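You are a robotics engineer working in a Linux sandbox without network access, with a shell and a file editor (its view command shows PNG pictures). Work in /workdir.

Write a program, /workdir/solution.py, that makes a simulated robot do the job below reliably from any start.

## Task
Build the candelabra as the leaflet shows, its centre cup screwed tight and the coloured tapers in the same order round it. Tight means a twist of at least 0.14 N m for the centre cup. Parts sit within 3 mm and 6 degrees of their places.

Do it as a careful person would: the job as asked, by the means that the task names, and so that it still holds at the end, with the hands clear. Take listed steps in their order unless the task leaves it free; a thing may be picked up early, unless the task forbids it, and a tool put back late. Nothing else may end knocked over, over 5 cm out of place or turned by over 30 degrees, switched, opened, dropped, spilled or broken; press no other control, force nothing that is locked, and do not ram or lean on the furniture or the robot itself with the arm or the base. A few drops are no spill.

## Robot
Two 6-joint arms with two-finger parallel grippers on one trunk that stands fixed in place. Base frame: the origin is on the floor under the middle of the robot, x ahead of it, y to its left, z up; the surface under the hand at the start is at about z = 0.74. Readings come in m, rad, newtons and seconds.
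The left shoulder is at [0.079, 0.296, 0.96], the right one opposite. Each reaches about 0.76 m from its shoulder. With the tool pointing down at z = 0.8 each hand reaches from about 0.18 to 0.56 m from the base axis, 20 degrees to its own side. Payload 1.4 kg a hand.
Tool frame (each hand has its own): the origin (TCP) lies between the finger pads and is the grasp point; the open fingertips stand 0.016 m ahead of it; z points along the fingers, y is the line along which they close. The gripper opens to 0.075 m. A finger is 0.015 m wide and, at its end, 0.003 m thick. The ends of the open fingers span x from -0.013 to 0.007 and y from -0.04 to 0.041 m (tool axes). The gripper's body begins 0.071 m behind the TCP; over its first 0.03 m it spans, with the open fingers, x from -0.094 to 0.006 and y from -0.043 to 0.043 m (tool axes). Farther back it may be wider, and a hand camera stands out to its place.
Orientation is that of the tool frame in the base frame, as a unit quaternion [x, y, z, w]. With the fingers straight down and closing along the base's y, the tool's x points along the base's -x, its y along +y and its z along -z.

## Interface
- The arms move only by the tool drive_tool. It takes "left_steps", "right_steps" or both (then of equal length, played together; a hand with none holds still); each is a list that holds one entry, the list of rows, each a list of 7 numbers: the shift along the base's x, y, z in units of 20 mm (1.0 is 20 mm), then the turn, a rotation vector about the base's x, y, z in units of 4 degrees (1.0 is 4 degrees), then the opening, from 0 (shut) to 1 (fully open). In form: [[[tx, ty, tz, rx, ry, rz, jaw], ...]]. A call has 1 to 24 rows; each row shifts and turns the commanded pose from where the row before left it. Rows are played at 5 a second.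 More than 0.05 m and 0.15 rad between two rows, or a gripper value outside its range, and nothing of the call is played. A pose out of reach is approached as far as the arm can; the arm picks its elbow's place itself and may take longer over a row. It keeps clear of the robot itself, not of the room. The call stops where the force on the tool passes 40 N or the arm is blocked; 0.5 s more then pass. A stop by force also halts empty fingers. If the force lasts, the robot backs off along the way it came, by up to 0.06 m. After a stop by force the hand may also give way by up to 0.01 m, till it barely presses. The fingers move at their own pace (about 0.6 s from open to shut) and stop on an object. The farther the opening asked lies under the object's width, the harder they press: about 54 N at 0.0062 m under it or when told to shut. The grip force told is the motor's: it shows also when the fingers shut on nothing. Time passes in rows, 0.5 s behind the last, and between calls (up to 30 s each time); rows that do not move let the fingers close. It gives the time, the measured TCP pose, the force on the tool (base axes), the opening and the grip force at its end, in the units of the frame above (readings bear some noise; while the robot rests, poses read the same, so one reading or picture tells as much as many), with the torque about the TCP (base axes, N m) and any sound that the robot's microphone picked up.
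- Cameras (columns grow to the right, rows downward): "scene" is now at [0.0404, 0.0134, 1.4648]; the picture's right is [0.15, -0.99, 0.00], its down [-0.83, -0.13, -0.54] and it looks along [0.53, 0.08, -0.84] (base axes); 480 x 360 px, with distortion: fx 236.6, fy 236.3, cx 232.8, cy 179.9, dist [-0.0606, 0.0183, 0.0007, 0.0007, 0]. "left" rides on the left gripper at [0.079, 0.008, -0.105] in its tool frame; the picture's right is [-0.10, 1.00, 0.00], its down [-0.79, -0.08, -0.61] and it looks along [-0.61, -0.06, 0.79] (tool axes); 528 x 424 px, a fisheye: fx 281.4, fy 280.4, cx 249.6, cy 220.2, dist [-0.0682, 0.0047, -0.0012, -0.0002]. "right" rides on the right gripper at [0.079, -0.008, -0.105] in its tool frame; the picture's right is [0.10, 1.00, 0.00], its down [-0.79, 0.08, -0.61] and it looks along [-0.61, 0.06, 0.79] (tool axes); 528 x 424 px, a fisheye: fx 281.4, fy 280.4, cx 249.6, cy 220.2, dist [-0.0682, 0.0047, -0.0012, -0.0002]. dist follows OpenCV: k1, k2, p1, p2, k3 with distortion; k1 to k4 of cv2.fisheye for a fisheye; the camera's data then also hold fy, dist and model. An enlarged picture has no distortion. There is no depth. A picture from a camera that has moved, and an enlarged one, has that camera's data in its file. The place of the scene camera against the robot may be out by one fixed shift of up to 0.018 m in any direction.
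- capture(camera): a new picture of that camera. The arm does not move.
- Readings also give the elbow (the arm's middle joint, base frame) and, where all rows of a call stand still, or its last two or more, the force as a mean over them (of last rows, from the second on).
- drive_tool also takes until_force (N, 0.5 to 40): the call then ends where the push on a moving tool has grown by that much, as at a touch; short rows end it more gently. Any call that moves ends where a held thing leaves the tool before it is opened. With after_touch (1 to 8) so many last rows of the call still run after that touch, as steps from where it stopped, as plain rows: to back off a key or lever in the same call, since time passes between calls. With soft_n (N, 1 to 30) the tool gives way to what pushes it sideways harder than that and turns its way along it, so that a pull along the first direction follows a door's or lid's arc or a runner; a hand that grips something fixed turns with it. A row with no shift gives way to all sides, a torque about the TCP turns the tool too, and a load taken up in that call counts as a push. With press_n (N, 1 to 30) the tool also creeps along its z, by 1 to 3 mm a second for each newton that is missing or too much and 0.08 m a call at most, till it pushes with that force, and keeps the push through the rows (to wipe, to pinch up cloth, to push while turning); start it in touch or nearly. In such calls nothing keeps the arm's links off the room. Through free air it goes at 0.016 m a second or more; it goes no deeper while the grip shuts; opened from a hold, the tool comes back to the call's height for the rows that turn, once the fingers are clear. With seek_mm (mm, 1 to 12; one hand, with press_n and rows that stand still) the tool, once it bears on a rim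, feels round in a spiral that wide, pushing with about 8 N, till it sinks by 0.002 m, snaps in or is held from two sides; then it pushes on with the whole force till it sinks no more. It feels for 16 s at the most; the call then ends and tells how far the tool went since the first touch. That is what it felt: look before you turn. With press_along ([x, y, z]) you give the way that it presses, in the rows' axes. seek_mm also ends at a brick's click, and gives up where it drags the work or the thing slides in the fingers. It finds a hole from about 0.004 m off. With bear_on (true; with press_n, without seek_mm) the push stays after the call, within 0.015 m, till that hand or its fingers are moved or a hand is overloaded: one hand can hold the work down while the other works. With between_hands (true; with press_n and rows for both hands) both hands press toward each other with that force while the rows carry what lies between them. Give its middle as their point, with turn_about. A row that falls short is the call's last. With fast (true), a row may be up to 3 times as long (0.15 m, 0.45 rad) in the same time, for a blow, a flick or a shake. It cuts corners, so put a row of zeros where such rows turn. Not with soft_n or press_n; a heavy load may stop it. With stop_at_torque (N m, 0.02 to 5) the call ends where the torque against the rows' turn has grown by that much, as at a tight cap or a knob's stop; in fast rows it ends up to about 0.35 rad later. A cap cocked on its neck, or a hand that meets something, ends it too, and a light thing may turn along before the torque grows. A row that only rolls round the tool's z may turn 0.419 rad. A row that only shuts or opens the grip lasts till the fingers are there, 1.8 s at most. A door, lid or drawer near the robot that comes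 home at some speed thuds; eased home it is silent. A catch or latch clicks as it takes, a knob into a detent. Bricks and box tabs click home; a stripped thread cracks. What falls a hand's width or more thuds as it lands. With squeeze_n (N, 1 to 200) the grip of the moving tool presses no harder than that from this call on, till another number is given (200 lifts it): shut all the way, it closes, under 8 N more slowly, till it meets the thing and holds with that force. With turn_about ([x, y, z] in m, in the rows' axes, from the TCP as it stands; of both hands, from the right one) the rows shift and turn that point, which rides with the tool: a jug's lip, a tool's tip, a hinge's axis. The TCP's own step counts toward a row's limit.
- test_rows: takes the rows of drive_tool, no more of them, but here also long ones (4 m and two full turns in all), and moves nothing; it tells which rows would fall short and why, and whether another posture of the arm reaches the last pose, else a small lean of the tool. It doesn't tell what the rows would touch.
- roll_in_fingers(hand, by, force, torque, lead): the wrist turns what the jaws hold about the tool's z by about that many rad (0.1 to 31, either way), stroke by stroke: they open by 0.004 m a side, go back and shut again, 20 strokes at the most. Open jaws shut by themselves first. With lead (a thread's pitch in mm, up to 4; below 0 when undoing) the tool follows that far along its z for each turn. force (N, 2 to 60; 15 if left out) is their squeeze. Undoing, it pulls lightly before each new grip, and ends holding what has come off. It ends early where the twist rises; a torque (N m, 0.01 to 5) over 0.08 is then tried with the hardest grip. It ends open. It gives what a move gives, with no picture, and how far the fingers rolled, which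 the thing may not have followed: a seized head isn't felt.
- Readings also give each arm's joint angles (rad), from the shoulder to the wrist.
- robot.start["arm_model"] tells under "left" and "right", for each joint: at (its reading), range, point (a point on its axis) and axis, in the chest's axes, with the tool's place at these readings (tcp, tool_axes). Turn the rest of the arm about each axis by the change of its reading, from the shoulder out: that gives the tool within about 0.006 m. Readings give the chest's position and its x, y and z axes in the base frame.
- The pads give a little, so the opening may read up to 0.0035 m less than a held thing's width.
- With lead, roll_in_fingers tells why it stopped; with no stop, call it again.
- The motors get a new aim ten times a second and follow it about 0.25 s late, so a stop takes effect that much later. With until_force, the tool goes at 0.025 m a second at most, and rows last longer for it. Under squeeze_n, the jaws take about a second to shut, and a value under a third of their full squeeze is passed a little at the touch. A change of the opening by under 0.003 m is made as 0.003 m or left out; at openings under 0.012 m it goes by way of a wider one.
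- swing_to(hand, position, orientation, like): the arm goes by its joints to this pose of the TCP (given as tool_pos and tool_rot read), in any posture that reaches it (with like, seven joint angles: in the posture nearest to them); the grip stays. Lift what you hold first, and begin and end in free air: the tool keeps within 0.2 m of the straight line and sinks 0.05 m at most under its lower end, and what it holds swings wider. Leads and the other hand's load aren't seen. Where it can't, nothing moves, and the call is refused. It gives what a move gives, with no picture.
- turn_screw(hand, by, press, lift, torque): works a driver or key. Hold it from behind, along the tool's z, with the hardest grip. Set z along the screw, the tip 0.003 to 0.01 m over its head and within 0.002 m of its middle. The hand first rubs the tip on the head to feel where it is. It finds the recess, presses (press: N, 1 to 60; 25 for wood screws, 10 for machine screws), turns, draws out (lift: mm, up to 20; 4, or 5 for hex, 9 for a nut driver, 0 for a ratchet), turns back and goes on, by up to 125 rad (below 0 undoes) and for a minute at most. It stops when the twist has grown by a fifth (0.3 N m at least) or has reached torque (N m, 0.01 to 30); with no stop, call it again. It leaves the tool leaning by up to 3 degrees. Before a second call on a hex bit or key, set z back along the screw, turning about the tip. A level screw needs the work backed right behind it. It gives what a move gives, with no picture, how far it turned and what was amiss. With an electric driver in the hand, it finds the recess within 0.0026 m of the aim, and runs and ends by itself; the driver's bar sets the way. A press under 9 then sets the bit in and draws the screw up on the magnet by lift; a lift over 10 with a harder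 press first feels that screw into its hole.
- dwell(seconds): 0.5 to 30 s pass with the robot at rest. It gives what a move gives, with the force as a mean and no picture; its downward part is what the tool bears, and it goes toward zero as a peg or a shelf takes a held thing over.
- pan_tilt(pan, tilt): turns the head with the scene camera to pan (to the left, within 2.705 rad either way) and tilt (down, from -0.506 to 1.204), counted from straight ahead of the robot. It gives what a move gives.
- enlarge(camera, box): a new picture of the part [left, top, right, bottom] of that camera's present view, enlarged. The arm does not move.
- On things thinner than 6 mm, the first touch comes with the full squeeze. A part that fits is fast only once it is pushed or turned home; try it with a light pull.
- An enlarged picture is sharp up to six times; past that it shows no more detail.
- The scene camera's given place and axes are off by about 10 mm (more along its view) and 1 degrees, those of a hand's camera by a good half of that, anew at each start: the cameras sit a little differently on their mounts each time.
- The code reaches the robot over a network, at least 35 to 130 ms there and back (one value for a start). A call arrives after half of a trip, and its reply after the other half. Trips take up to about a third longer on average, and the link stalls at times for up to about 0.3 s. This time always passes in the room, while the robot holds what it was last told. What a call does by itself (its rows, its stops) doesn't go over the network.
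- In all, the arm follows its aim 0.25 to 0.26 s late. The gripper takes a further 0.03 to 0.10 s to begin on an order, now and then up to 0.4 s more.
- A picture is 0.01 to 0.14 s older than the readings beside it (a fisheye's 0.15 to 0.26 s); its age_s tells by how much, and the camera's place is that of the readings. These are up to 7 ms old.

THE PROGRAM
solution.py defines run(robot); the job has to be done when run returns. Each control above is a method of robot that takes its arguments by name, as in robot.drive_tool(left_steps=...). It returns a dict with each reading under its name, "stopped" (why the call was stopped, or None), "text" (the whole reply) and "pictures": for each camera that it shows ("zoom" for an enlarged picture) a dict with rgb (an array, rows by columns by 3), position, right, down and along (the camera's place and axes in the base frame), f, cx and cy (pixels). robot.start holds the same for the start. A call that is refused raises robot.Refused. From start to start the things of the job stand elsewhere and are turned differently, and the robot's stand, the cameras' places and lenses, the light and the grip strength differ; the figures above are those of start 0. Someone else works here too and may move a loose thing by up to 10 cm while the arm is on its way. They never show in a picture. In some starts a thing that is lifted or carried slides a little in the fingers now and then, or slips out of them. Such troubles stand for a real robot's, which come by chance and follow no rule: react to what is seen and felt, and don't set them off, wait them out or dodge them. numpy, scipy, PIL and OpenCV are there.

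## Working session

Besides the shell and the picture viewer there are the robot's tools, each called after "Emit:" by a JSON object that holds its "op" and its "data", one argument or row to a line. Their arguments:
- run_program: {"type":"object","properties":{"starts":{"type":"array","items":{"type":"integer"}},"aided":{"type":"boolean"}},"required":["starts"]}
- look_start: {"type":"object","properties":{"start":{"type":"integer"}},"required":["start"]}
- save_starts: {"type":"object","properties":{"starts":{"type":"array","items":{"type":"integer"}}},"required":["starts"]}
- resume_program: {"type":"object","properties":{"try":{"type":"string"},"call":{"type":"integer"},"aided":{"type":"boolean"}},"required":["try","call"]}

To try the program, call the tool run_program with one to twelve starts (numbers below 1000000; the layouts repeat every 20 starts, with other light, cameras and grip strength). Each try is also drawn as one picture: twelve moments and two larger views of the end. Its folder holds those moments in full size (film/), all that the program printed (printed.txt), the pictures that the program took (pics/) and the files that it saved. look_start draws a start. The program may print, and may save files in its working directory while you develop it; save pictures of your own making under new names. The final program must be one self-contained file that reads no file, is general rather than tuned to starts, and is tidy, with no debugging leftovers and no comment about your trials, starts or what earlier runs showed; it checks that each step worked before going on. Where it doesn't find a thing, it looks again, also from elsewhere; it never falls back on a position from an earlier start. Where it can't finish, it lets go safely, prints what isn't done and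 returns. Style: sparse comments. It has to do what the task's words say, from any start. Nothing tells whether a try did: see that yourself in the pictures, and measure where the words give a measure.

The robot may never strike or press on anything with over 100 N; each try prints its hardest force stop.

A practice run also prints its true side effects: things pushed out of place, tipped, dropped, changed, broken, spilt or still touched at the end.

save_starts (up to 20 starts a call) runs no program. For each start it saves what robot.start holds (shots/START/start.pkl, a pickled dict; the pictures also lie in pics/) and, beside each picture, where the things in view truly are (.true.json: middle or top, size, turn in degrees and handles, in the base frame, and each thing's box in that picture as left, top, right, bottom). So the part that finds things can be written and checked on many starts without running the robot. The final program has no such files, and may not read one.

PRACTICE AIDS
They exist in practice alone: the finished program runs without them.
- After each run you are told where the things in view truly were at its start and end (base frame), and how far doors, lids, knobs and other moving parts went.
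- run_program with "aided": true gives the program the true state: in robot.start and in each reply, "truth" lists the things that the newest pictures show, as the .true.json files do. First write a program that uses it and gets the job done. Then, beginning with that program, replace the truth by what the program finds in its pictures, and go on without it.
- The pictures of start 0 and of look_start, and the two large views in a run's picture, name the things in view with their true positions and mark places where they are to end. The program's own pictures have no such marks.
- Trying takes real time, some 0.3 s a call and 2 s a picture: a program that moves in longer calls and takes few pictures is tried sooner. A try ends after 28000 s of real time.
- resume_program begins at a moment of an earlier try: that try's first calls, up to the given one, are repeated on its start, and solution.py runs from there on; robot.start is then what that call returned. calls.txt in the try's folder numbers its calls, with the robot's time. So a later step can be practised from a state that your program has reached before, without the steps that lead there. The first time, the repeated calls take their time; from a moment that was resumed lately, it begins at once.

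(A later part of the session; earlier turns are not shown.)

View /workdir/runs/026_start96/film.png

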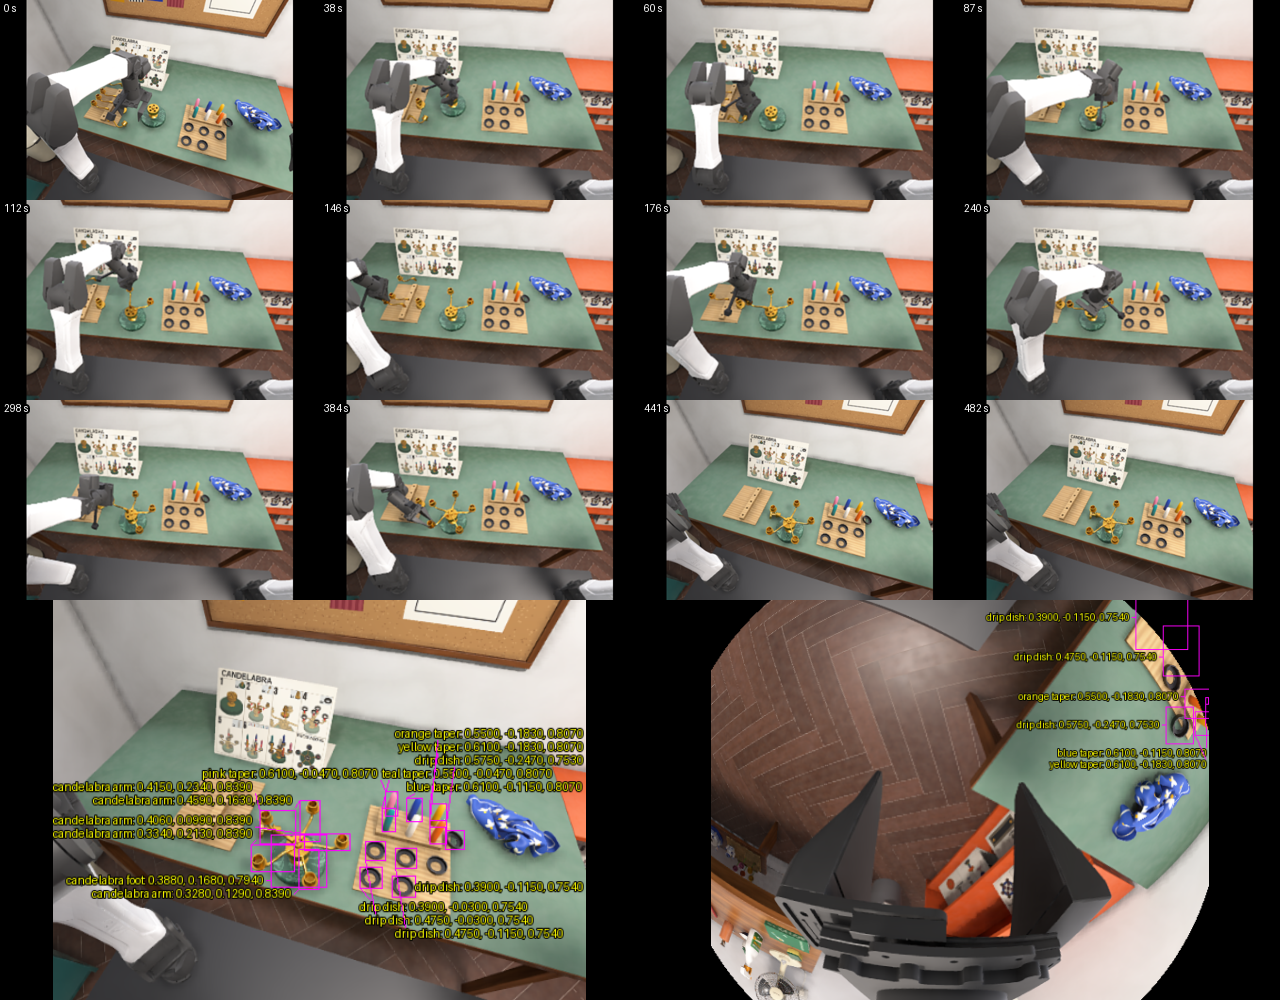

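View /workdir/runs/026_start94/film.png

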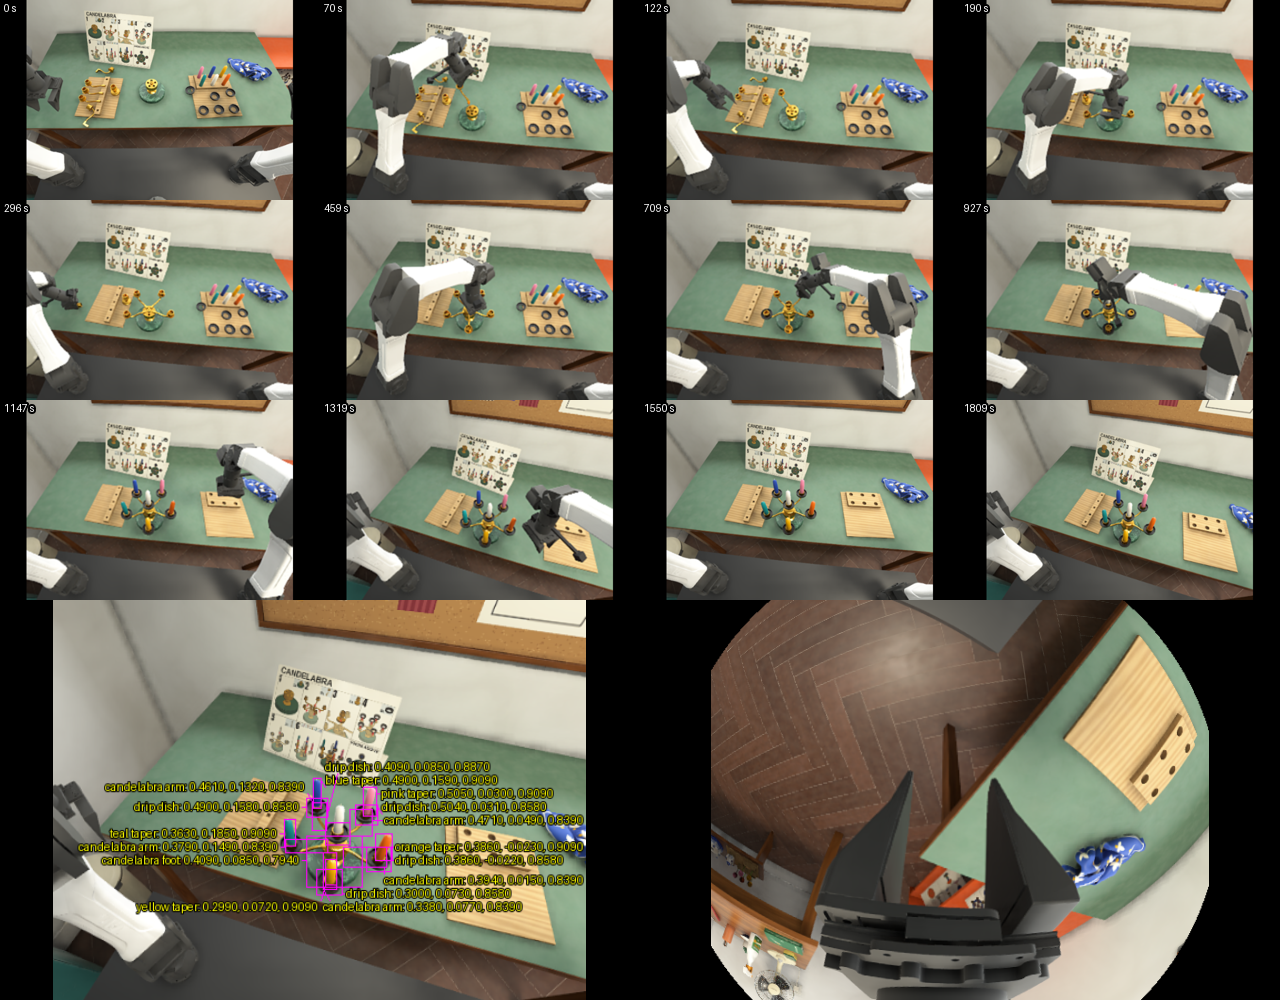

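```bash
cd /workdir && cat src/70_survey.py && ls runs/026_start96 runs/026_start96/pics | head -20
```

```text
# ---------------------------------------------------------------- finding things with the scene camera

FLAT = spread(np.array([2, 2, 0.3]), np.array([0.2, 0.2, 1.5]))
STANDING = spread(np.array([2, 2, 1]), np.array([1.5, 1.5, 2]))
LYING = spread(3, 5)


def blobs(mask, least):
    """The pixels of each patch of a mask, largest first."""
    count, labels, stats, _ = cv2.connectedComponentsWithStats(mask.astype(np.uint8))
    order = [i for i in 1 + np.argsort(-stats[1:, 4]) if stats[i, 4] >= least]
    return [np.argwhere(labels == i)[:, ::-1] for i in order]


def opened(mask, size):
    return cv2.morphologyEx(mask.astype(np.uint8), cv2.MORPH_OPEN, np.ones((size, size), np.uint8)) > 0


def closed(mask, size):
    return cv2.morphologyEx(mask.astype(np.uint8), cv2.MORPH_CLOSE, np.ones((size, size), np.uint8)) > 0


def grown(mask, size):
    return cv2.dilate(mask.astype(np.uint8), np.ones((size, size), np.uint8)) > 0


def filled(mask, pixels):
    """A mask of the convex hull of some pixels."""
    return cv2.fillConvexPoly(np.zeros(mask.shape[:2], np.uint8), cv2.convexHull(pixels.astype(np.int32)), 1) > 0


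def silhouette(picture, body, step=1):
    """The top left pixel of a box round a body, and where in the box the body shows."""
    corners = np.clip(picture.project(body.point(body.shape.hull)), -60, (picture.width + 60, picture.height + 60))
    low, high = np.floor(corners.min(0) / step).astype(int), np.ceil(corners.max(0) / step).astype(int)
    grid = np.dstack(np.meshgrid(np.arange(low[0], high[0] + 1), np.arange(low[1], high[1] + 1))) * step
    depth = body.shape.depth(apply(inv(body.T), picture.T[:3, 3]), picture.rays(grid.reshape(-1, 2)) @ body.T[:3, :3])
    return low, np.isfinite(depth).reshape(grid.shape[:2])


def covered(picture, bodies):
    mask = np.zeros((picture.height, picture.width), bool)
    for body in bodies:
        low, shown = silhouette(picture, body)
        pixels = np.argwhere(shown)[:, ::-1] + low
        mask[tuple(pixels[picture.holds(pixels)].T[::-1])] = True
    return mask


def attitudes(shape, rolls=range(0, 360, 30)):
    """Ways in which a loose part may stand or lie; an arm rests on both its ends."""
    if shape is ARM:
        turns = [[rot(pitch * DEG * EY) @ rot(roll * DEG * EX) for pitch in range(-24, 13)] for roll in rolls]
        return [max(row, key=lambda R: ((shape.hull - shape.middle) @ R[2]).min()) for row in turns]
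    return [rot(pitch * DEG * EY) for pitch in {CENTRE_CUP: (0, 98), DISH: (0,), UPTURNED: (180,)}.get(shape, (0, 90))]


def resting_turns(shape):
    return [rot(a * DEG * UP) @ R for R in attitudes(shape) for a in range(0, 360, 360 if abs(R[2, 2]) > 0.999 else 15)]


def read_order(picture):
    """The colours in the leaflet's view from above, clockwise, or None."""
    rgb = picture.smooth()
    light = rgb.sum(-1)
    paper = opened(light > 0.7 * np.percentile(light, 90), 3)
    drawn = np.ones(light.shape, np.uint8)
    for patch in blobs(paper, 350):
        drawn[tuple(patch.T[::-1])] = 0
    depth = cv2.GaussianBlur(cv2.distanceTransform(drawn, cv2.DIST_L2, 5), (0, 0), 1.5)
    discs = peaks_of(depth, 400, 15)[:, ::-1]
    discs = discs[picture.holds(discs, 8) & (depth[tuple(discs.T[::-1])] > 5)]
    radii = depth[tuple(discs.T[::-1])]
    names = [name for name in WAX if name != "white"]
    for middle, radius in zip(discs, radii):
        away = np.linalg.norm(discs - middle, axis=1) / (radius + 1e-6)
        cups = discs[(abs(away - 1.55) < 0.35) & (abs(radii - 0.35 * radius) < 0.12 * radius)]
        if len(cups) != 5 or norm(cups.mean(0) - middle) > 0.3 * radius:
            continue
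        cups = sorted(cups, key=lambda cup: bearing(cup - middle))
        colours = np.array([cv2.getRectSubPix(rgb, (int(0.22 * radius) + 1,) * 2, cup.astype(float)).mean((0, 1)) for cup in cups])
        hues, wanted = (unit(c - c.mean(1, keepdims=True)) for c in (colours, np.array([WAX[name] for name in names])))
        likeness = hues @ wanted.T
        best = linear_sum_assignment(-likeness)[1]
        if likeness[range(5), best].min() > 0.6:
            return [names[i] for i in best]
    return None


class Survey:
    """Finds things in one picture of the whole work place."""

    def __init__(self, room, picture):
        self.room, self.picture, self.rgb = room, picture, picture.smooth()
        self.bare = greenish(self.rgb) & (self.rgb[..., 1] > 1.1 * self.rgb[..., 0])
        patches = blobs(opened(self.bare, 15), 20000)
        if not patches:
            raise Failed("the table is not in sight")
        self.outline = cv2.convexHull(np.vstack(patches).astype(np.int32))[:, 0]
        self.table = filled(self.rgb, self.outline)
        self.found, self.taken = [], np.zeros_like(self.table)

    def add(self, body):
        self.found.append(body)
        self.taken |= covered(self.picture, [body])

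    def mask(self, shape):
        """Where the picture has a shape's colour."""
        tint = shape.tint(self.rgb)
        if shape.tint is brass_tint:
            off_boards = ~grown(covered(self.picture, self.room.boards), 5)
            return (tint > np.where(off_boards, 0.25, 0.62)) & self.table
        if shape.tint is black_tint:
            return (tint > 0.4) & (self.rgb.sum(-1) < 450) & ~(greenish(self.rgb) & (tint < 0.9)) & self.table
        if shape is TAPERS["white"]:
            return (tint > 0.9) & (self.rgb.min(-1) > 115) & self.table
        return (tint > 0.6) & self.table

    def leaflet(self):
        """Finds the leaflet by its lower edge, and leaves it out of all later searches."""
        red, green, least = self.rgb[..., 0], self.rgb[..., 1], self.rgb.min(-1)
        pale = red / (green + 1) + 0.25 * least / np.median(least[self.table]) > 1.2
        paper = pale & (least > 115) & (brass_tint(self.rgb) < 0.05)
        cards = blobs(closed(opened(paper & self.table, 5), 9), 2500)
        if not cards:
            raise Failed("the leaflet is not in sight")
        sheet = min(cards, key=lambda card: card[:, 1].min() // 20)
        corners = cv2.approxPolyDP(cv2.convexHull(sheet.astype(np.int32)), 3, True)[:, 0]
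        sides = [(a, b) for a, b in zip(corners, np.roll(corners, -1, 0)) if b[0] < a[0]]
        right, left = self.picture.on_level(np.array(max(sides, key=lambda side: side[0][0] - side[1][0])), TABLE)
        size = (0, -5, 0), (130, norm(left - right) / MM + 5, 330)
        card = Body("leaflet", Shape().box(*size).slab(*size).done(),
                    pose(rot((bearing(left - right) - 90 * DEG) * UP), right))
        self.table &= ~(grown(filled(self.rgb, sheet), 3) & (brass_tint(self.rgb) < 0.7))
        self.table[:max(0, int(self.picture.project(card.point([0, 0.15, 0.035]))[1]) - 25)] = False
        return card

    def clutter(self):
        """Other things on the table, as boxes to keep clear of."""
        other = self.table & ~greenish(self.rgb) & ~grown(self.taken | covered(self.picture, self.room.boards), 21)
        boxes = []
        for patch in blobs(closed(opened(other, 7), 25), 2500):
            points = self.picture.on_level(patch[::5], TABLE + 10 * MM)[:, :2]
            centre, (a, b), angle = cv2.minAreaRect((points / MM).astype(np.float32))
            size = (-a / 2, -b / 2, 0), (a / 2, b / 2, 40)
            boxes.append(Body("clutter", Shape().box(*size).slab(*size).done(),
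                              pose(rot(angle * DEG * UP), np.r_[np.array(centre) * MM, TABLE])))
        return boxes

    def board(self, shape, patch):
        """The best fit of a board to a patch of pixels."""
        centre, size, angle = cv2.minAreaRect(self.picture.on_level(patch[::7], BOARD)[:, :2].astype(np.float32))
        eye, tried = self.picture.T[:3, 3], []
        scale = np.clip(2.07 * math.sqrt(shape.half.prod() / np.prod(size)), 0.94, 1.06)
        for quarter, nearer in itertools.product(range(4), (1, scale)):
            T = pose(rot((angle + 90 * quarter) * DEG * UP), eye + nearer * ((*centre, TABLE) - eye))
            tried.append(Body("board", shape, T, FLAT))
            fit = Fit([self.picture], tried[-1:], [Tie(tried[-1], spread(20, np.array([1, 1, 4])))])
            fit.seek(self.picture, tried[-1:], 24, 1).refine((3, 1.5), 200)
        return max(tried, key=lambda board: board.match)

    def boards(self):
        """Finds both boards, and by them the height and lean of the camera."""
        brass = brass_tint(self.rgb)
        wood = opened((wood_tint(self.rgb) > 0.15) & (brass > 0.03) & (brass < 0.62) & self.table, 5)
        patches = [patch[wood[tuple(patch.T[::-1])]] for patch in blobs(opened(self.table & ~self.bare, 31), 9000)]
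        patches = sorted((patch for patch in patches if len(patch) > 4000), key=len)[-2:]
        if len(patches) < 2:
            raise Failed("the boards are not in sight")
        pairs = [[self.board(shape, patch) for shape, patch in zip((RACK, TRAY), order)] for order in (patches, patches[::-1])]
        boards = max(pairs, key=lambda pair: pair[0].match + pair[1].match)
        head, level = self.room.head, spread(np.array([30, 30, 0.1]), np.array([0.02, 0.02, 4]))
        ties = [Tie(b, level, T=levelled(b.T, TABLE)) for b in boards]
        Fit([self.picture], boards, ties + [Tie(head, spread(np.array([6, 6, 14]), 1))]).refine((3, 3, 2, 1.2, 1))
        if min(b.match for b in boards) < 0.35:
            raise Failed("the boards are not in sight")
        for board in boards:
            board.seat = levelled(board.T, TABLE)
        self.room.boards = boards
        self.room.edge = self.picture.on_level(self.outline, TABLE)[:, :2].astype(np.float32)

    def share(self, body, mask):
        """How much of a body's free outline has its colour."""
        shown = covered(self.picture, [body]) & ~self.taken
        return (shown & mask).sum() / (shown.sum() + 30)

    def evenness(self, dish):
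        """How little the light varies round a dish's hole: an upright one shows its dark inner wall there."""
        ring = np.array([r * MM * heading(a) for r in (17, 19, 21, 23, 25) for a in np.arange(0, 6.2, 0.13)])
        pixels = self.picture.project(dish.point(ring)).round().astype(int)
        light = self.rgb[tuple(pixels[self.picture.holds(pixels)].T[::-1])].sum(-1)
        return np.percentile(light, 8) / (np.median(light) + 1)

    def fit(self, body, doubt):
        return Fit([self.picture], [body], [Tie(body, doubt)], self.found + self.room.boards)

    def racked_arms(self):
        rack, mask = self.room.boards[0], self.mask(ARM)
        for k in range(-2, 3):
            seat = pose(rot(90 * DEG * UP) @ rot(3 * DEG * EY), (52 * MM * k, -20.6 * MM, 29.9 * MM))
            arm = Body("arm", ARM, rack.T @ seat, spread(1, 2), rack, seat)
            self.fit(arm, spread(np.array([1, 1, 0.5]), 1.5)).refine((3, 2, 1))
            if arm.match > 0.45 and self.share(arm, mask) > 0.6:
                self.add(arm)

    def stood_tapers(self):
        tray = self.room.boards[1]
        for x, y in itertools.product((54.3, 114.3), (-68, 0, 68)):
            seat = pose(None, np.array([x, y, 8]) * MM)
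            tapers = [Body(name, TAPERS[name], tray.T @ seat, spread(1, 2), tray, seat) for name in WAX if not self.named(name)]
            shares = [self.share(taper, self.mask(taper.shape)) for taper in tapers]
            if tapers and max(shares) > 0.35:
                taper = tapers[int(np.argmax(shares))]
                self.fit(taper, spread(np.array([0.7, 0.7, 0.3]), 1.5)).refine((3, 2, 1))
                if taper.match > 0.35:
                    self.add(taper)

    def named(self, name):
        return [body for body in self.found if body.name == name]

    def lay(self, body):
        """Slides a body along the line of sight till it rests on the ground."""
        if body.name == "dish":
            body.T = turned_about(body.T, body.middle(), self.room.lean_at(body.p) @ attitudes(body.shape)[0] @ body.T[:3, :3].T)
        ray = unit(body.middle() - self.picture.T[:3, 3])
        points = body.point(body.shape.hull)
        body.T = shifted(body.T, ray * (points[:, 2] - self.room.ground(points, -3 * MM)).min() / -ray[2])
        higher = np.array([shifted(body.T, -by * MM * ray) for by in range(0, 40, 4)])
        gaps = self.room.gaps(higher, [body.shape.hull], self.room.boards + self.named("foot"), 0.0)[0]
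        body.T = higher[np.argmax(gaps > -4 * MM)]

    def guesses(self, name, shape, turns, patch, worth):
        """Bodies whose outlines cover most of the colour near a patch, and their twins with the same outline."""
        centre = self.picture.on_level(patch.mean(0), BOARD + 10 * MM)
        low, high = patch.min(0) // 2, patch.max(0) // 2
        guesses = []
        for R in turns:
            body = Body(name, shape, pose(R, centre - R @ shape.middle))
            self.lay(body)
            corner, shown = silhouette(self.picture, body, 2)
            size = np.array(shown.shape[::-1])
            start, end = np.minimum(low, high - size) - 6, np.maximum(high, low + size) + 6
            window = worth[start[1] + 400:end[1] + 400, start[0] + 400:end[0] + 400]
            _, score, _, at = cv2.minMaxLoc(cv2.matchTemplate(window, shown.astype(np.float32), cv2.TM_CCORR))
            pixel = self.picture.project(body.middle()) + 2 * (start + at - corner)
            body.T = shifted(body.T, self.picture.on_level(pixel, body.middle()[2]) - body.middle())
            guesses.append((score, body))
        guesses.sort(key=lambda guess: -guess[0])
        best = [body for score, body in guesses[:5] if score > 0.75 * guesses[0][0] and score > 40]
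        ray = unit(centre - self.picture.T[:3, 3])
        twins = [(np.eye(3) - 2 * np.outer(ray, ray)) @ b.T[:3, :3] @ np.diag([1, -1, 1]) @ b.T[:3, :3].T for b in best]
        return best + [Body(name, shape, turned_about(b.T, b.middle(), R)) for b, R in zip(best, twins) if name != "dish"]

    def hunt(self, *names):
        """Finds loose parts of one colour."""
        sorts = [sort for sort in SORTS if sort[0] in names]
        mask, passed = self.mask(sorts[0][1]), np.zeros_like(self.table)
        while True:
            missing = [(name, shape) for name, shape, count in sorts if len(self.named(name)) < count]
            left = mask & ~grown(self.taken, 5) & ~passed
            patches = blobs(closed(opened(left, 3), 7), 220)
            if not missing or not patches:
                return
            worth = np.pad(np.where(self.taken, 0, np.where(left, 1, -0.6))[::2, ::2].astype(np.float32), 400)
            results = [(0.0, None)]
            for name, shape in missing:
                for body in self.guesses(name, shape, resting_turns(shape), patches[0], worth):
                    for widths in ((4, 2.5, 1.5, 1), (4, 2.5, 1.5, 1), (1.5, 1)):
                        self.lay(body)
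                        doubt = FLAT * 2 if name == "dish" else spread(1, 3) * widths[0]
                        fit = self.fit(body, doubt).refine(widths, 220 if widths[0] > 2 else 2000)
                    share = self.share(body, mask)
                    if body.match > 0.4 and share > 0.55 and (shape is not UPTURNED or self.evenness(body) > 0.67):
                        results.append(((body.match - 0.35) * fit.sought[body] * share * (1 + (shape is UPTURNED)), body))
            body = max(results, key=lambda result: result[0])[1]
            if body:
                body.doubt = STANDING if tilt_of(body.T) < 2 * DEG else LYING
                self.add(body)
            else:
                passed[tuple(patches[0].T[::-1])] = True

    def candelabra(self, foot, members):
        """Finds the foot with what was built on it, and keeps the members that are still there."""
        glare = (self.rgb[..., 0] > 150) & ~self.bare
        mask = closed(((brass_tint(self.rgb) > 0.3) | glare) & self.table & ~covered(self.picture, self.room.boards), 11)
        hubs = [self.picture.on_level(patch.mean(0), TABLE + 0.07) - 0.07 * UP for patch in blobs(opened(mask, 15), 900)[:4]]
        yaws = range(0, 360, 18) if members else range(0, 72, 24)
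        starts = [foot.T] * bool(members) + [pose(rot(yaw * DEG * UP) @ foot.T[:3, :3], hub) for yaw in yaws for hub in hubs]
        seats = [inv(body.on.T) @ body.T for body in members]
        results, before = [], foot.T
        for start in starts:
            foot.T = levelled(start, TABLE)
            for body, seat in zip(members, seats):
                body.T = body.on.T @ seat
            ties = [Tie(foot, FLAT * (8, 8, 1, 1, 1, 8))] + [Tie(body, spread(0.2, 0.4), body.on) for body in members]
            fit = Fit([self.picture], [foot] + members, ties, self.room.boards)
            fit.seek(self.picture, fit.shown, 24, 1).refine((3, 1.5, 1), 200)
            results.append((fit.match, fit.poses()))
            if members and fit.match > 0.58:
                break
        match, poses = max(results, key=lambda result: result[0], default=(0, None))
        if match < 0.45:
            self.room.move(foot, before)
            raise Failed("the foot is not in sight")
        fit.restore(poses)
        foot.seat, foot.doubt = levelled(foot.T, TABLE), FLAT
        self.add(foot)
        for body in members:
            hidden = covered(self.picture, [b for b in [foot] + members if b.shape.tint is not body.shape.tint])
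            shown = covered(self.picture, [body]) & ~hidden
            if body.on in self.found and (self.mask(body.shape) & shown).sum() > 0.25 * (shown.sum() - 150):
                self.add(body)
runs/026_start96:
calls.txt
film
film.png
pics
printed.txt
solution.py

runs/026_start96/pics:
000_left.json
000_left.png
000_right.json
000_right.png
000_scene.json
000_scene.png
002_zoom.json
002_zoom.png
004_zoom.json
004_zoom.png
009_scene.json
```

```bash
cd /workdir && grep -n "" runs/026_start96/calls.txt | sed -n '225,300p' | cut -c1-170; ls runs/026_start96/pics | grep png | tail -12; ls runs/026_start94/pics | grep png | tail -8; cat dev/state.py
```

```text
225:225 326.9 s drive_tool
226:226 328.4 s drive_tool
227:227 330.3 s drive_tool
228:228 338.2 s drive_tool
229:229 341.6 s drive_tool
230:230 341.7 s enlarge
231:231 343.9 s drive_tool
232:232 344.7 s drive_tool
233:233 345.7 s drive_tool
234:234 347.3 s drive_tool
235:235 352.9 s drive_tool
236:236 354.5 s drive_tool
237:237 354.6 s enlarge
238:238 354.7 s enlarge
239:239 354.8 s enlarge
240:240 354.9 s enlarge
241:241 354.9 s enlarge
242:242 355.0 s enlarge
243:243 364.6 s drive_tool
244:244 364.7 s enlarge
245:245 366.4 s drive_tool
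246:246 366.5 s enlarge
247:247 368.2 s drive_tool
248:248 369.1 s drive_tool
249:249 370.9 s drive_tool
250:250 371.0 s enlarge
251:251 375.8 s drive_tool
252:252 375.9 s enlarge
253:253 378.4 s drive_tool
254:254 379.4 s drive_tool
255:255 380.4 s drive_tool
256:256 381.4 s drive_tool
257:257 381.5 s enlarge
258:258 381.6 s enlarge
259:259 384.1 s drive_tool
260:260 385.1 s drive_tool
261:261 386.1 s drive_tool
262:262 386.2 s enlarge
263:263 386.3 s enlarge
264:264 388.9 s drive_tool
265:265 390.1 s drive_tool
266:266 391.1 s drive_tool
267:267 391.2 s enlarge
268:268 391.3 s enlarge
269:269 394.3 s drive_tool
270:270 394.4 s enlarge
271:271 394.5 s enlarge
272:272 401.5 s drive_tool
273:273 404.0 s drive_tool
274:274 404.1 s enlarge
275:275 404.1 s enlarge
276:276 406.5 s drive_tool
277:277 407.5 s drive_tool
278:278 409.1 s drive_tool
279:279 409.2 s enlarge
280:280 409.3 s enlarge
281:281 414.0 s drive_tool
282:282 414.0 s enlarge
283:283 415.6 s drive_tool
284:284 415.7 s enlarge
285:285 417.5 s drive_tool
286:286 418.5 s drive_tool
287:287 419.5 s drive_tool
288:288 421.0 s drive_tool
289:289 422.8 s drive_tool
290:290 422.9 s enlarge
291:291 425.5 s drive_tool
292:292 426.3 s drive_tool
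293:293 427.5 s drive_tool
294:294 430.5 s drive_tool
295:295 430.6 s enlarge
296:296 430.7 s enlarge
297:297 430.8 s enlarge
298:298 430.9 s enlarge
299:299 431.0 s enlarge
300:300 431.1 s enlarge
404_zoom.png
405_zoom.png
406_zoom.png
407_zoom.png
408_zoom.png
409_zoom.png
410_zoom.png
411_zoom.png
412_zoom.png
413_zoom.png
414_zoom.png
415_zoom.png
979_zoom.png
980_zoom.png
981_zoom.png
983_zoom.png
988_zoom.png
991_zoom.png
995_zoom.png
997_zoom.png
exec(open('/workdir/dev/svtest.py').read().split("if __name__")[0])
def job_at(r,call):
    """A Job in the state just before the look of that call (fixtures from the first survey)."""
    D=run_data(r); i=[k for k,s in enumerate(D['surveys']) if 'found' in s][0]
    job,pic,s,_=job_of(r,i); job.survey(()); room=job.room
    rec=[x for x in D['looks'] if x['call']<=call][-1]
    B=[Body(n,shape_of(n,i),T.copy(),db,None,None if seat is None else seat.copy()) for i,(n,T,db,on,seat) in enumerate(rec['state'])]
    for w in job.workers:
        h=w.hand; mine=[x for x in D['looks'] if x['side']==h.side]; x=([y for y in mine if y['call']<=call] or mine or [None])[-1 if any(y['call']<=call for y in mine) else 0]
        if x: h.error,h.view.mount=x['error'].copy(),x['mount']
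    h=[w.hand for w in job.workers if w.hand.side==rec['side']][0]
    h.q=rec['q']; h.body.T=rec['T0'].copy()
    for b,s in zip(B,rec['state']):
        b.on=None if s[3] in (None,-2) else (B+[h.body])[s[3]]
        if b.on is h.body: h.held=b
    room.boards,room.parts=B[:2],B[2:]
    job.foot=[b for b in B if b.name=='foot'][0]; job.arms[0].base.part=job.foot
    for pl in job.places:
        pl.part=None
        if pl.on:
            for b in B:
                if b.on is pl.on and (b.name==pl.name or pl.name is None and b.name in WAX) and norm(b.p-pl.T[:3,3])<4*MM: pl.part=b
    return job,rec
```

```bash
cd /workdir && cat src/80_plan.py src/60_room.py
```

```text
# ---------------------------------------------------------------- choosing holds and ways

PAD = np.array([-0.5, 0, 10]) * MM
SPINS = np.array([pose(rot(a * DEG * UP)) for a in range(0, 360, 15)])


class Kind:
    """How a sort of part is held and put in; holds are hand poses round the z of a frame on it, by lean and spin."""

    def __init__(self, shape, frame, heights, leans, width, opening, squeeze, entry=0.0, tip=0.0, rest=0.0):
        self.axis, self.tip, self.rest = frame[:3, 2], tip * MM * UP, rest * MM
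        self.width, self.opening, self.squeeze, self.entry = width * MM, opening * MM, squeeze, entry * MM
        self.round, self.skin = shape is not ARM, skin(shape.pieces, 9 * MM)
        self.fingers = gripper_skin(opening)
        turns = [(z, tool_axes(0, lean * DEG)) for z in heights for lean in leans]
        rows = np.array([pose(R, z * MM * UP - R @ PAD) for z, R in turns])
        self.holds = frame @ SPINS @ rows[:, None]
        self.merit = np.ones(self.holds.shape[:2]) * (0.8 + 0.2 * np.cos(np.arccos(-rows[:, 2:3, 2]) - 0.4) ** 2)

    def fits(self, width):
        return -5 * MM < width - self.width < 2.5 * MM


def raised(z, x=0.0, pitch=0.0):
    return pose(rot(pitch * DEG * EY), np.array([x, 0, z]) * MM)


ARM_KIND = Kind(ARM, raised(ARM_CUP_TOP, ARM_LENGTH), [-9.2], range(-40, 101, 10), 27.5, 46, 200, TENON, -TENON)
# Held across, an arm swivels between the pads when it is pressed in.
ARM_KIND.merit *= 0.55 + 0.45 * abs(ARM_KIND.holds[..., 0, 1])
CUP_KIND = Kind(CENTRE_CUP, raised(CENTRE_CUP_TOP), [-9.2], range(-45, 106, 15), 27.5, 48, 200, 10, rest=THREAD)
DISH_KIND = Kind(DISH, raised(0), [10.5], range(-30, 61, 15), 55, 73, 25, CUP_WALL)
TAPER_KIND = Kind(TAPERS["white"], raised(0), [55, 75], range(-30, 106, 15), 20, 42, 25, CUP_DEPTH)
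FOOT_KIND = Kind(FOOT, raised(0), [76], range(0, 61, 15), 64.2, 75, 200)
KINDS = {"arm": ARM_KIND, "centre cup": CUP_KIND, "dish": DISH_KIND, "foot": FOOT_KIND, **dict.fromkeys(WAX, TAPER_KIND)}
# Holds that only serve to lay a part down better: an arm by its flange or its rod, a dish from its underside.
MAKESHIFTS = {ARM: [Kind(ARM, raised(ARM_CUP_TOP - CUP_WALL, ARM_LENGTH), [-1.8], range(0, 131, 10), 36.8, 54, 200),
                    Kind(ARM, raised(-0.8, 44, 106.5), [0, 13], range(60, 121, 10), 7, 20, 200)],
              UPTURNED: [Kind(UPTURNED, raised(DISH_HEIGHT, 0, 180), [9], leans, 55, 73, 25) for leans in ([45], [-15, 0, 15, 30])]}


class Place:
    """Where a part belongs, on the part of another place."""

    def __init__(self, name, base=None, seat=None):
        self.name, self.base, self.seat, self.part = name, base, seat, None

    @property
    def on(self):
        return self.base.part

    @property
    def T(self):
        return self.on.T @ self.seat


class Planner:
    """Rates holds by reach and by clearance, from 0 (not possible) to 1, and finds ways between them."""

    STANDOFF, RISE, HOVER = 70 * MM, 35 * MM, 25 * MM

    def __init__(self, room, hands):
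        self.room, self.hands, self.random, self.spoilt = room, hands, np.random.default_rng(0), []

    @contextlib.contextmanager
    def attempt(self, T):
        """Hand poses in which a step has failed are avoided later."""
        self.spoilt.append(T)
        yield
        self.spoilt.pop()

    def obstacles(self, *but):
        room = self.room
        return [b for b in room.parts + room.boards + room.fixtures + [room.trunk] if b not in but]

    def gaps(self, hand, postures, groups, but, most):
        """Gaps to things and to the ground, also for the wrist's motors, which don't turn with the last two joints."""
        wrists, bodies = hand.place(np.where(np.arange(6) < 4, postures, Chain.REST)), self.obstacles(but)
        return np.minimum(self.room.gaps(hand.place(postures), groups, bodies, most), self.room.gaps(wrists, WRIST, bodies, most))

    def ease(self, hand, kind, stages, part):
        P, stages = stages[0], np.stack(stages, -3)
        postures, room = hand.solve(stages)
        score = np.clip((room.min(-1) - 0.03) / 0.3, 0, 1) ** 0.5
        for T in self.spoilt:
            alike = (P[..., :3, :3] * T[:3, :3]).sum((-1, -2)) > 1 + 2 * math.cos(20 * DEG)
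            score[alike & (np.linalg.norm(P[..., :3, 3] - T[:3, 3], axis=-1) < 20 * MM)] *= 0.3
        good = score > 0
        if good.any():
            things, ground = self.gaps(hand, postures[good], kind.fingers, part, 16 * MM)
            gap = np.minimum(things, 4 * ground + 2 * MM).reshape(-1, stages.shape[-3]).min(1)
            score[good] *= np.clip((gap - 2.5 * MM) / (13.5 * MM), 0, 1) ** 0.7
        return score

    def to_take(self, hand, part, kind=None):
        kind = kind or KINDS[part.name]
        P = part.T @ kind.holds
        stages = [P, backed(P, self.STANDOFF / 2), backed(P, self.STANDOFF), shifted(P, self.RISE * UP)]
        return self.ease(hand, kind, stages, part)

    def to_put(self, hand, part, T, holds, kind=None):
        kind = kind or KINDS[part.name]
        P = T @ holds
        stages = [P, shifted(P, (kind.entry + self.HOVER) * UP), backed(P, self.STANDOFF / 2), backed(P, self.STANDOFF * 0.8)]
        return self.ease(hand, kind, stages, part)

    def in_view(self, hand, kind, holds):
        """How well the camera of a hand sees the leading end of what it holds, for each hold."""
        around = np.array([(0, 0, 0), (0, 0, -8), (0, 0, 20), (-12, 0, 0), (-25, 0, 0), (0, 15, 0), (0, -15, 0)]) * MM
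        ends = kind.tip + around * (not kind.round)
        points = (np.linalg.inv(holds) @ np.c_[ends, np.ones(len(ends))].T)[..., :3, :].swapaxes(-1, -2)
        pixels = hand.view.to_pixels(apply(inv(hand.view.mount), points))
        rays = (points - hand.view.mount[:3, 3]).reshape(-1, 3)
        hidden = gripper_shape(round(kind.width / MM)).depth(hand.view.mount[:3, 3], unit(rays)) < np.linalg.norm(rays, axis=1)
        clear = ~hidden.reshape(pixels.shape[:-1]) * (0.5 * hand.view.holds(pixels, 25) + 0.5 * hand.view.holds(pixels, 60))
        steep = unit((holds @ hand.view.mount)[..., :3, 3] - kind.tip)[..., 2]
        return clear[..., 0] * clear.mean(-1) ** 3 * np.clip((steep - 0.05) / 0.35, 0.3 if kind.round else 0.05, 1)

    def moves(self, hand, parts, places):
        """For each part and place: the best score and its hold."""
        kind = KINDS[parts[0].name]
        merit = kind.merit * self.in_view(hand, kind, kind.holds)
        takes = [self.to_take(hand, part) for part in parts]
        puts = [self.to_put(hand, parts[0], place.T, kind.holds) * merit for place in places]
        scores, holds = np.zeros((len(parts), len(places))), {}
        for (i, take), (j, put) in itertools.product(enumerate(takes), enumerate(puts)):
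            if places[j].name == parts[i].name:
                both = take * (put.max(1, keepdims=True) if kind.round else put)
                best = np.unravel_index(both.argmax(), both.shape)
                scores[i, j], holds[i, j] = both[best], kind.holds[best]
        return scores, holds

    def free_poses(self, hand, part):
        """Random poses in which a part could be let go near a hand, over level ground and clear of other things."""
        rests = [(R, 0) for R in attitudes(part.shape, (-90, -60, 60, 90))]
        if part.shape is UPTURNED:
            # Held on edge and tipped a little farther, it falls over onto its underside.
            rests = 3 * rests + [(rot(77 * DEG * EY) @ spin[:3, :3], 19 * MM) for spin in SPINS]
        for _ in range(1200):
            R, fall = rests[self.random.integers(len(rests))]
            R = rot(self.random.uniform(0, 2 * math.pi) * UP) @ R
            spot = hand.chain.base + self.random.uniform(0.24, 0.54) * heading(self.random.uniform(-1.1, 1.1))
            T = pose(R, spot - R @ part.shape.middle)
            points = apply(T, part.shape.hull)
            ground = np.r_[self.room.ground(points, 8 * MM), self.room.ground(points, -8 * MM)]
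            T = shifted(T, (ground.max() + fall - points[:, 2].min()) * UP)
            if np.ptp(ground) < MM and self.room.inside(spot) > part.shape.radius + 0.02 + 3 * fall:
                if self.room.gaps(T, [KINDS[part.name].skin], self.obstacles(part), 0.05)[0][0] > 15 * MM + fall:
                    yield T

    def new_rest(self, hand, part, kind, holds, merits, places):
        """Where to lay a part down so that it can be taken better: the score, the hold and the pose."""
        rated = [(merits * self.to_put(hand, part, T, holds, kind), T) for T in self.free_poses(hand, part)]
        options = [(scores.max(), holds[scores.argmax()], T) for scores, T in rated if scores.max() > 0.1]
        # Near the robot's midline the other hand reaches it too.
        options = options[:30] + sorted(options[30:], key=lambda option: abs(option[2][1, 3]))[:20]
        if options and places:
            laid = [Body(part.name, part.shape, T) for _, _, T in options]
            before, part.T = part.T, shifted(part.T, UP)
            onward = np.max([self.moves(other, laid, places)[0] for other in self.hands], (0, 2))
            part.T = before
            options = [(score * (after + 0.01), hold, T) for (score, hold, T), after in zip(options, onward)]
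        return max(options, key=lambda option: option[0], default=(0, None, None))

    def stroke(self, hand, cup):
        """The longest clockwise turn that a hand can give the cup: its angle and its first hold."""
        P = cup.T @ CUP_KIND.holds[3:6]
        good = self.ease(hand, CUP_KIND, [P, backed(P, 22 * MM)], cup) > 0.3
        runs = np.cumprod([np.roll(good, i, 1) for i in range(len(SPINS) - 4)], 0).sum(0)
        best = np.unravel_index((runs * np.array([[1], [0.9], [0.8]])).argmax(), runs.shape)
        return (runs[best] - 1) * 2 * math.pi / len(SPINS), CUP_KIND.holds[3:6][best]

    def lookout(self, hand, point):
        """A pose from which a hand's camera looks down on a point, past its fingers; None if there is none."""
        mount = hand.view.mount
        turns = np.array([tool_axes(yaw, lean) for yaw, lean in self.random.uniform((-3.1, -0.7), (3.1, 0.5), (150, 2))])
        rays = turns @ unit(mount[:3, 2] - 0.4 * mount[:3, 1])
        poses = np.array([pose(R, point - 0.33 * ray - R @ mount[:3, 3]) for R, ray in zip(turns, rays)])
        q, room = hand.solve(poses)
        scores = -rays[:, 2] * (room > 0.1) * (self.clearance(hand, q)[0] > 30 * MM)
        return poses[scores.argmax()] if scores.max() > 0.5 else None

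    def clearance(self, hand, postures):
        groups = gripper_skin(round(max(hand.width / MM, 75 * hand.jaw)))
        if hand.held:
            groups = groups + [apply(hand.held.seat, KINDS[hand.held.name].skin)]
        return self.gaps(hand, postures, groups, hand.held, 35 * MM).min(0), hand.place(postures)[:, :3, 3]

    def detour(self, hand, ends):
        """A random posture somewhere above the way between two postures."""
        T = hand.place(ends[0] + np.clip(self.random.uniform(-0.6, 1.6), 0, 1) * (ends[1] - ends[0]))
        up, pull = self.random.uniform((0, -0.03), (0.2, 0.14))
        q = hand.solve(shifted(T, up * UP + pull * unit((hand.chain.base - T[:3, 3]) * (1, 1, 0))))[0]
        q += self.random.integers(2) * up * self.random.normal(0, (0.3, 0.6, 0.6, 2, 1.5, 1))
        q = np.clip(q, hand.chain.low + 0.1, hand.chain.high - 0.1)
        return q if hand.chain.solve(hand.chain.place(q))[1] > 0.05 else self.detour(hand, ends)

    def route(self, hand, goal):
        """Postures that lead a hand to a pose, keeping well clear of things except near both ends."""
        last, room = hand.solve(goal)
        if room < -0.02:
            raise Failed(f"the {hand.side} hand can't reach there")
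        ends = np.array([hand.q, last])
        end_gaps, end_points = self.clearance(hand, ends)

        def free_share(a, b):
            count = int(abs(b - a).max() / 0.025) + 1
            for first in range(0, count, 12):
                steps = np.arange(first, min(first + 12, count))
                gaps, points = self.clearance(hand, a + (b - a) * (steps[:, None] + 1) / count)
                away = np.linalg.norm(points[:, None] - end_points, axis=2)
                blocked = gaps < np.minimum((end_gaps - 2 * MM + 0.25 * care * away).min(1), (12 + 20 * care) * MM)
                if blocked.any():
                    return steps[blocked][0] / count
            return 1

        def grow(tree, q):
            path = min(tree, key=lambda path: norm((path[-1] - q) * (1, 1, 1, 0.7, 0.7, 0.3)))
            share = free_share(path[-1], q)
            if share:
                tree.append(path + [q if share == 1 else path[-1] + 0.7 * share * (q - path[-1])])
            return share == 1

        trees = [[ends[0]]], [[ends[1]]]
        for i, care in enumerate(np.linspace(1, 0.3, 300) ** 2):
            if i:
                grow(trees[i % 2], self.detour(hand, ends))
            if grow(trees[1 - i % 2], trees[i % 2][-1][-1]):
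                path = trees[0][-1] + trees[1][-1][-2::-1]
                path = np.vstack([np.linspace(a, b, 2, endpoint=False) for a, b in zip(path, path[1:])] + [last])
                kept = [0]
                while kept[-1] < len(path) - 1:
                    beyond = range(len(path) - 1, kept[-1] + 1, -1)
                    kept.append(next((k for k in beyond if free_share(path[kept[-1]], path[k]) == 1), kept[-1] + 1))
                return path[kept[1:]]
        raise Failed(f"no way was found for the {hand.side} hand")
# ---------------------------------------------------------------- the room

def solid_distance(points, half, radius):
    flat = np.abs(points[..., :2]) - half[:2]
    side = np.hypot(*np.moveaxis(np.maximum(flat, 0), -1, 0)) + np.minimum(flat.max(-1), 0) - radius
    end = np.abs(points[..., 2]) - half[2]
    return np.hypot(np.maximum(side, 0), np.maximum(end, 0)) + np.minimum(np.maximum(side, end), 0)


class Room:
    """What stands on the table, and the scene camera."""

    WORK = np.array(list(itertools.product((0.19, 0.5, 0.84), (-0.56, 0.0, 0.66), (TABLE,))))

    def __init__(self, link):
        self.link = link
        self.boards, self.parts, self.fixtures, self.edge = [], [], [], None
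        self.head, self.view = Body("head", None, Picture.stated_pose(link.readings["pictures"]["scene"])), None
        self.stated, self.gaze = self.head.T.copy(), None
        trunk = Shape().box((-200, -380, 0), (135, 380, 1050)).slab((-200, -380, 0), (135, 380, 1050)).done()
        self.trunk = Body("trunk", trunk, np.eye(4))

    def framed(self, data):
        return Picture(data, self.head, inv(self.stated) @ Picture.stated_pose(data))

    def turn_head(self, pan, tilt):
        if (pan, tilt) == self.gaze:
            return
        self.link.call("pan_tilt", pan=pan, tilt=tilt)
        data = self.link.call("capture", camera="scene")["pictures"]["scene"]
        self.head.T = self.head.T @ inv(self.stated) @ Picture.stated_pose(data)
        self.stated = Picture.stated_pose(data)
        self.view, self.gaze = self.framed(data), (pan, tilt)
        self.link.gains["scene"] = colour_gain(data["rgb"])

    def picture(self, points):
        return self.framed(self.link.close_up("scene", self.view, points, 6, 1 / 6.5, 1))

    def mosaic(self, f=760.0):
        """One sharp picture of the whole work place, put together from enlarged ones."""
        view = self.view
        whole = np.array([view.width, view.height], float)
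        pixels = np.clip(view.project(self.WORK), 0, whole)
        low, high, size = pixels.min(0), pixels.max(0), whole * view.f[0] / f * 1.05
        counts = np.ceil((high - low) / size * 1.03).astype(int)
        corners = itertools.product(*[np.linspace(a, b - s, n) for a, b, s, n in zip(low, high, size, counts)])
        tiles = [self.link.enlarge("scene", np.r_[corner, corner + size]) for corner in corners]
        spans = np.array([(np.array([(0, 0), t["rgb"].shape[1::-1]]) - (t["cx"], t["cy"])) * f / t["f"] for t in tiles])
        grid = spans.reshape(*counts, 2, 2)
        origin = np.array([grid[0, :, 0, 0].max(), grid[:, 0, 0, 1].max()]) + 2
        shape = int(grid[-1, :, 1, 0].min() - origin[0]) - 2, int(grid[:, -1, 1, 1].min() - origin[1]) - 2
        total = np.zeros(shape[::-1] + (4,), np.float32)
        for tile, span in zip(tiles, spans):
            inside = np.pad(np.ones(np.array(tile["rgb"].shape[:2]) - 2, np.uint8), 1)
            weight = cv2.distanceTransform(inside, cv2.DIST_L1, 3)[..., None]
            M = np.c_[np.eye(2) * f / tile["f"], span[0] - origin]
            total += cv2.warpAffine(np.dstack([tile["rgb"] * weight, weight]), M, shape)
        rgb = total[..., :3] / np.maximum(total[..., 3:], 0.1)
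        return self.framed({**tiles[0], "rgb": rgb.round().astype(np.uint8), "f": f, "cx": -origin[0], "cy": -origin[1]})

    def assembly(self, body):
        """A body and all that sits on it, each after its bearer."""
        return [body] + [part for other in self.parts if other.on is body for part in self.assembly(other)]

    def move(self, body, T):
        body.T = T
        for part in self.assembly(body)[1:]:
            part.T = part.on.T @ part.seat

    def ground(self, points, margin=0.0):
        """The height of the table or the board under each point."""
        height = np.full(points.shape[:-1], TABLE)
        for board in self.boards:
            inside = (np.abs(apply(inv(board.T), points)[..., :2]) < board.shape.half + margin).all(-1)
            height[inside] = BOARD
        return height

    def lean_at(self, point):
        """How a dish leans that has its middle there: beside a board it rests on the board's edge."""
        for board in self.boards:
            local = apply(inv(board.T), point)[:2]
            out = board.T[:3, :2] @ (local - np.clip(local, -board.shape.half, board.shape.half))
            if 0.5 * MM < norm(out) < 24 * MM:
                return rot(np.cross(UP, unit(out)) * math.asin((BOARD - TABLE) / (norm(out) + 26 * MM)))
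        return np.eye(3)

    def inside(self, point):
        """How far a point is from the table's edge, inward."""
        return cv2.pointPolygonTest(self.edge, (float(point[0]), float(point[1])), True)

    def gaps(self, poses, groups, bodies, most=30 * MM):
        """For points that ride on each pose: the least gap to the bodies, and that to the ground."""
        poses = np.asarray(poses).reshape(-1, 4, 4)
        solids = [(inv(body.T @ T), half, radius) for body in bodies for T, half, radius in body.shape.solids]
        things, ground = np.full(len(poses), most), np.full(len(poses), most)
        for group in groups:
            middle = (group.min(0) + group.max(0)) / 2
            size = np.linalg.norm(group - middle, axis=1).max()
            centres = poses[:, :3, :3] @ middle + poses[:, :3, 3]
            low = np.flatnonzero(centres[:, 2] - size < BOARD + most)
            points = group @ poses[low, :3, :3].transpose(0, 2, 1) + poses[low, None, :3, 3]
            ground[low] = np.minimum(ground[low], (points[..., 2] - self.ground(points, 2 * MM)).min(1))
            for T, half, radius in solids:
                near = np.flatnonzero(solid_distance(apply(T, centres), half, radius) - size < things)
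                if len(near):
                    local = T @ poses[near]
                    points = group @ local[:, :3, :3].transpose(0, 2, 1) + local[:, None, :3, 3]
                    things[near] = np.minimum(things[near], solid_distance(points, half, radius).min(1))
        return things, ground
```

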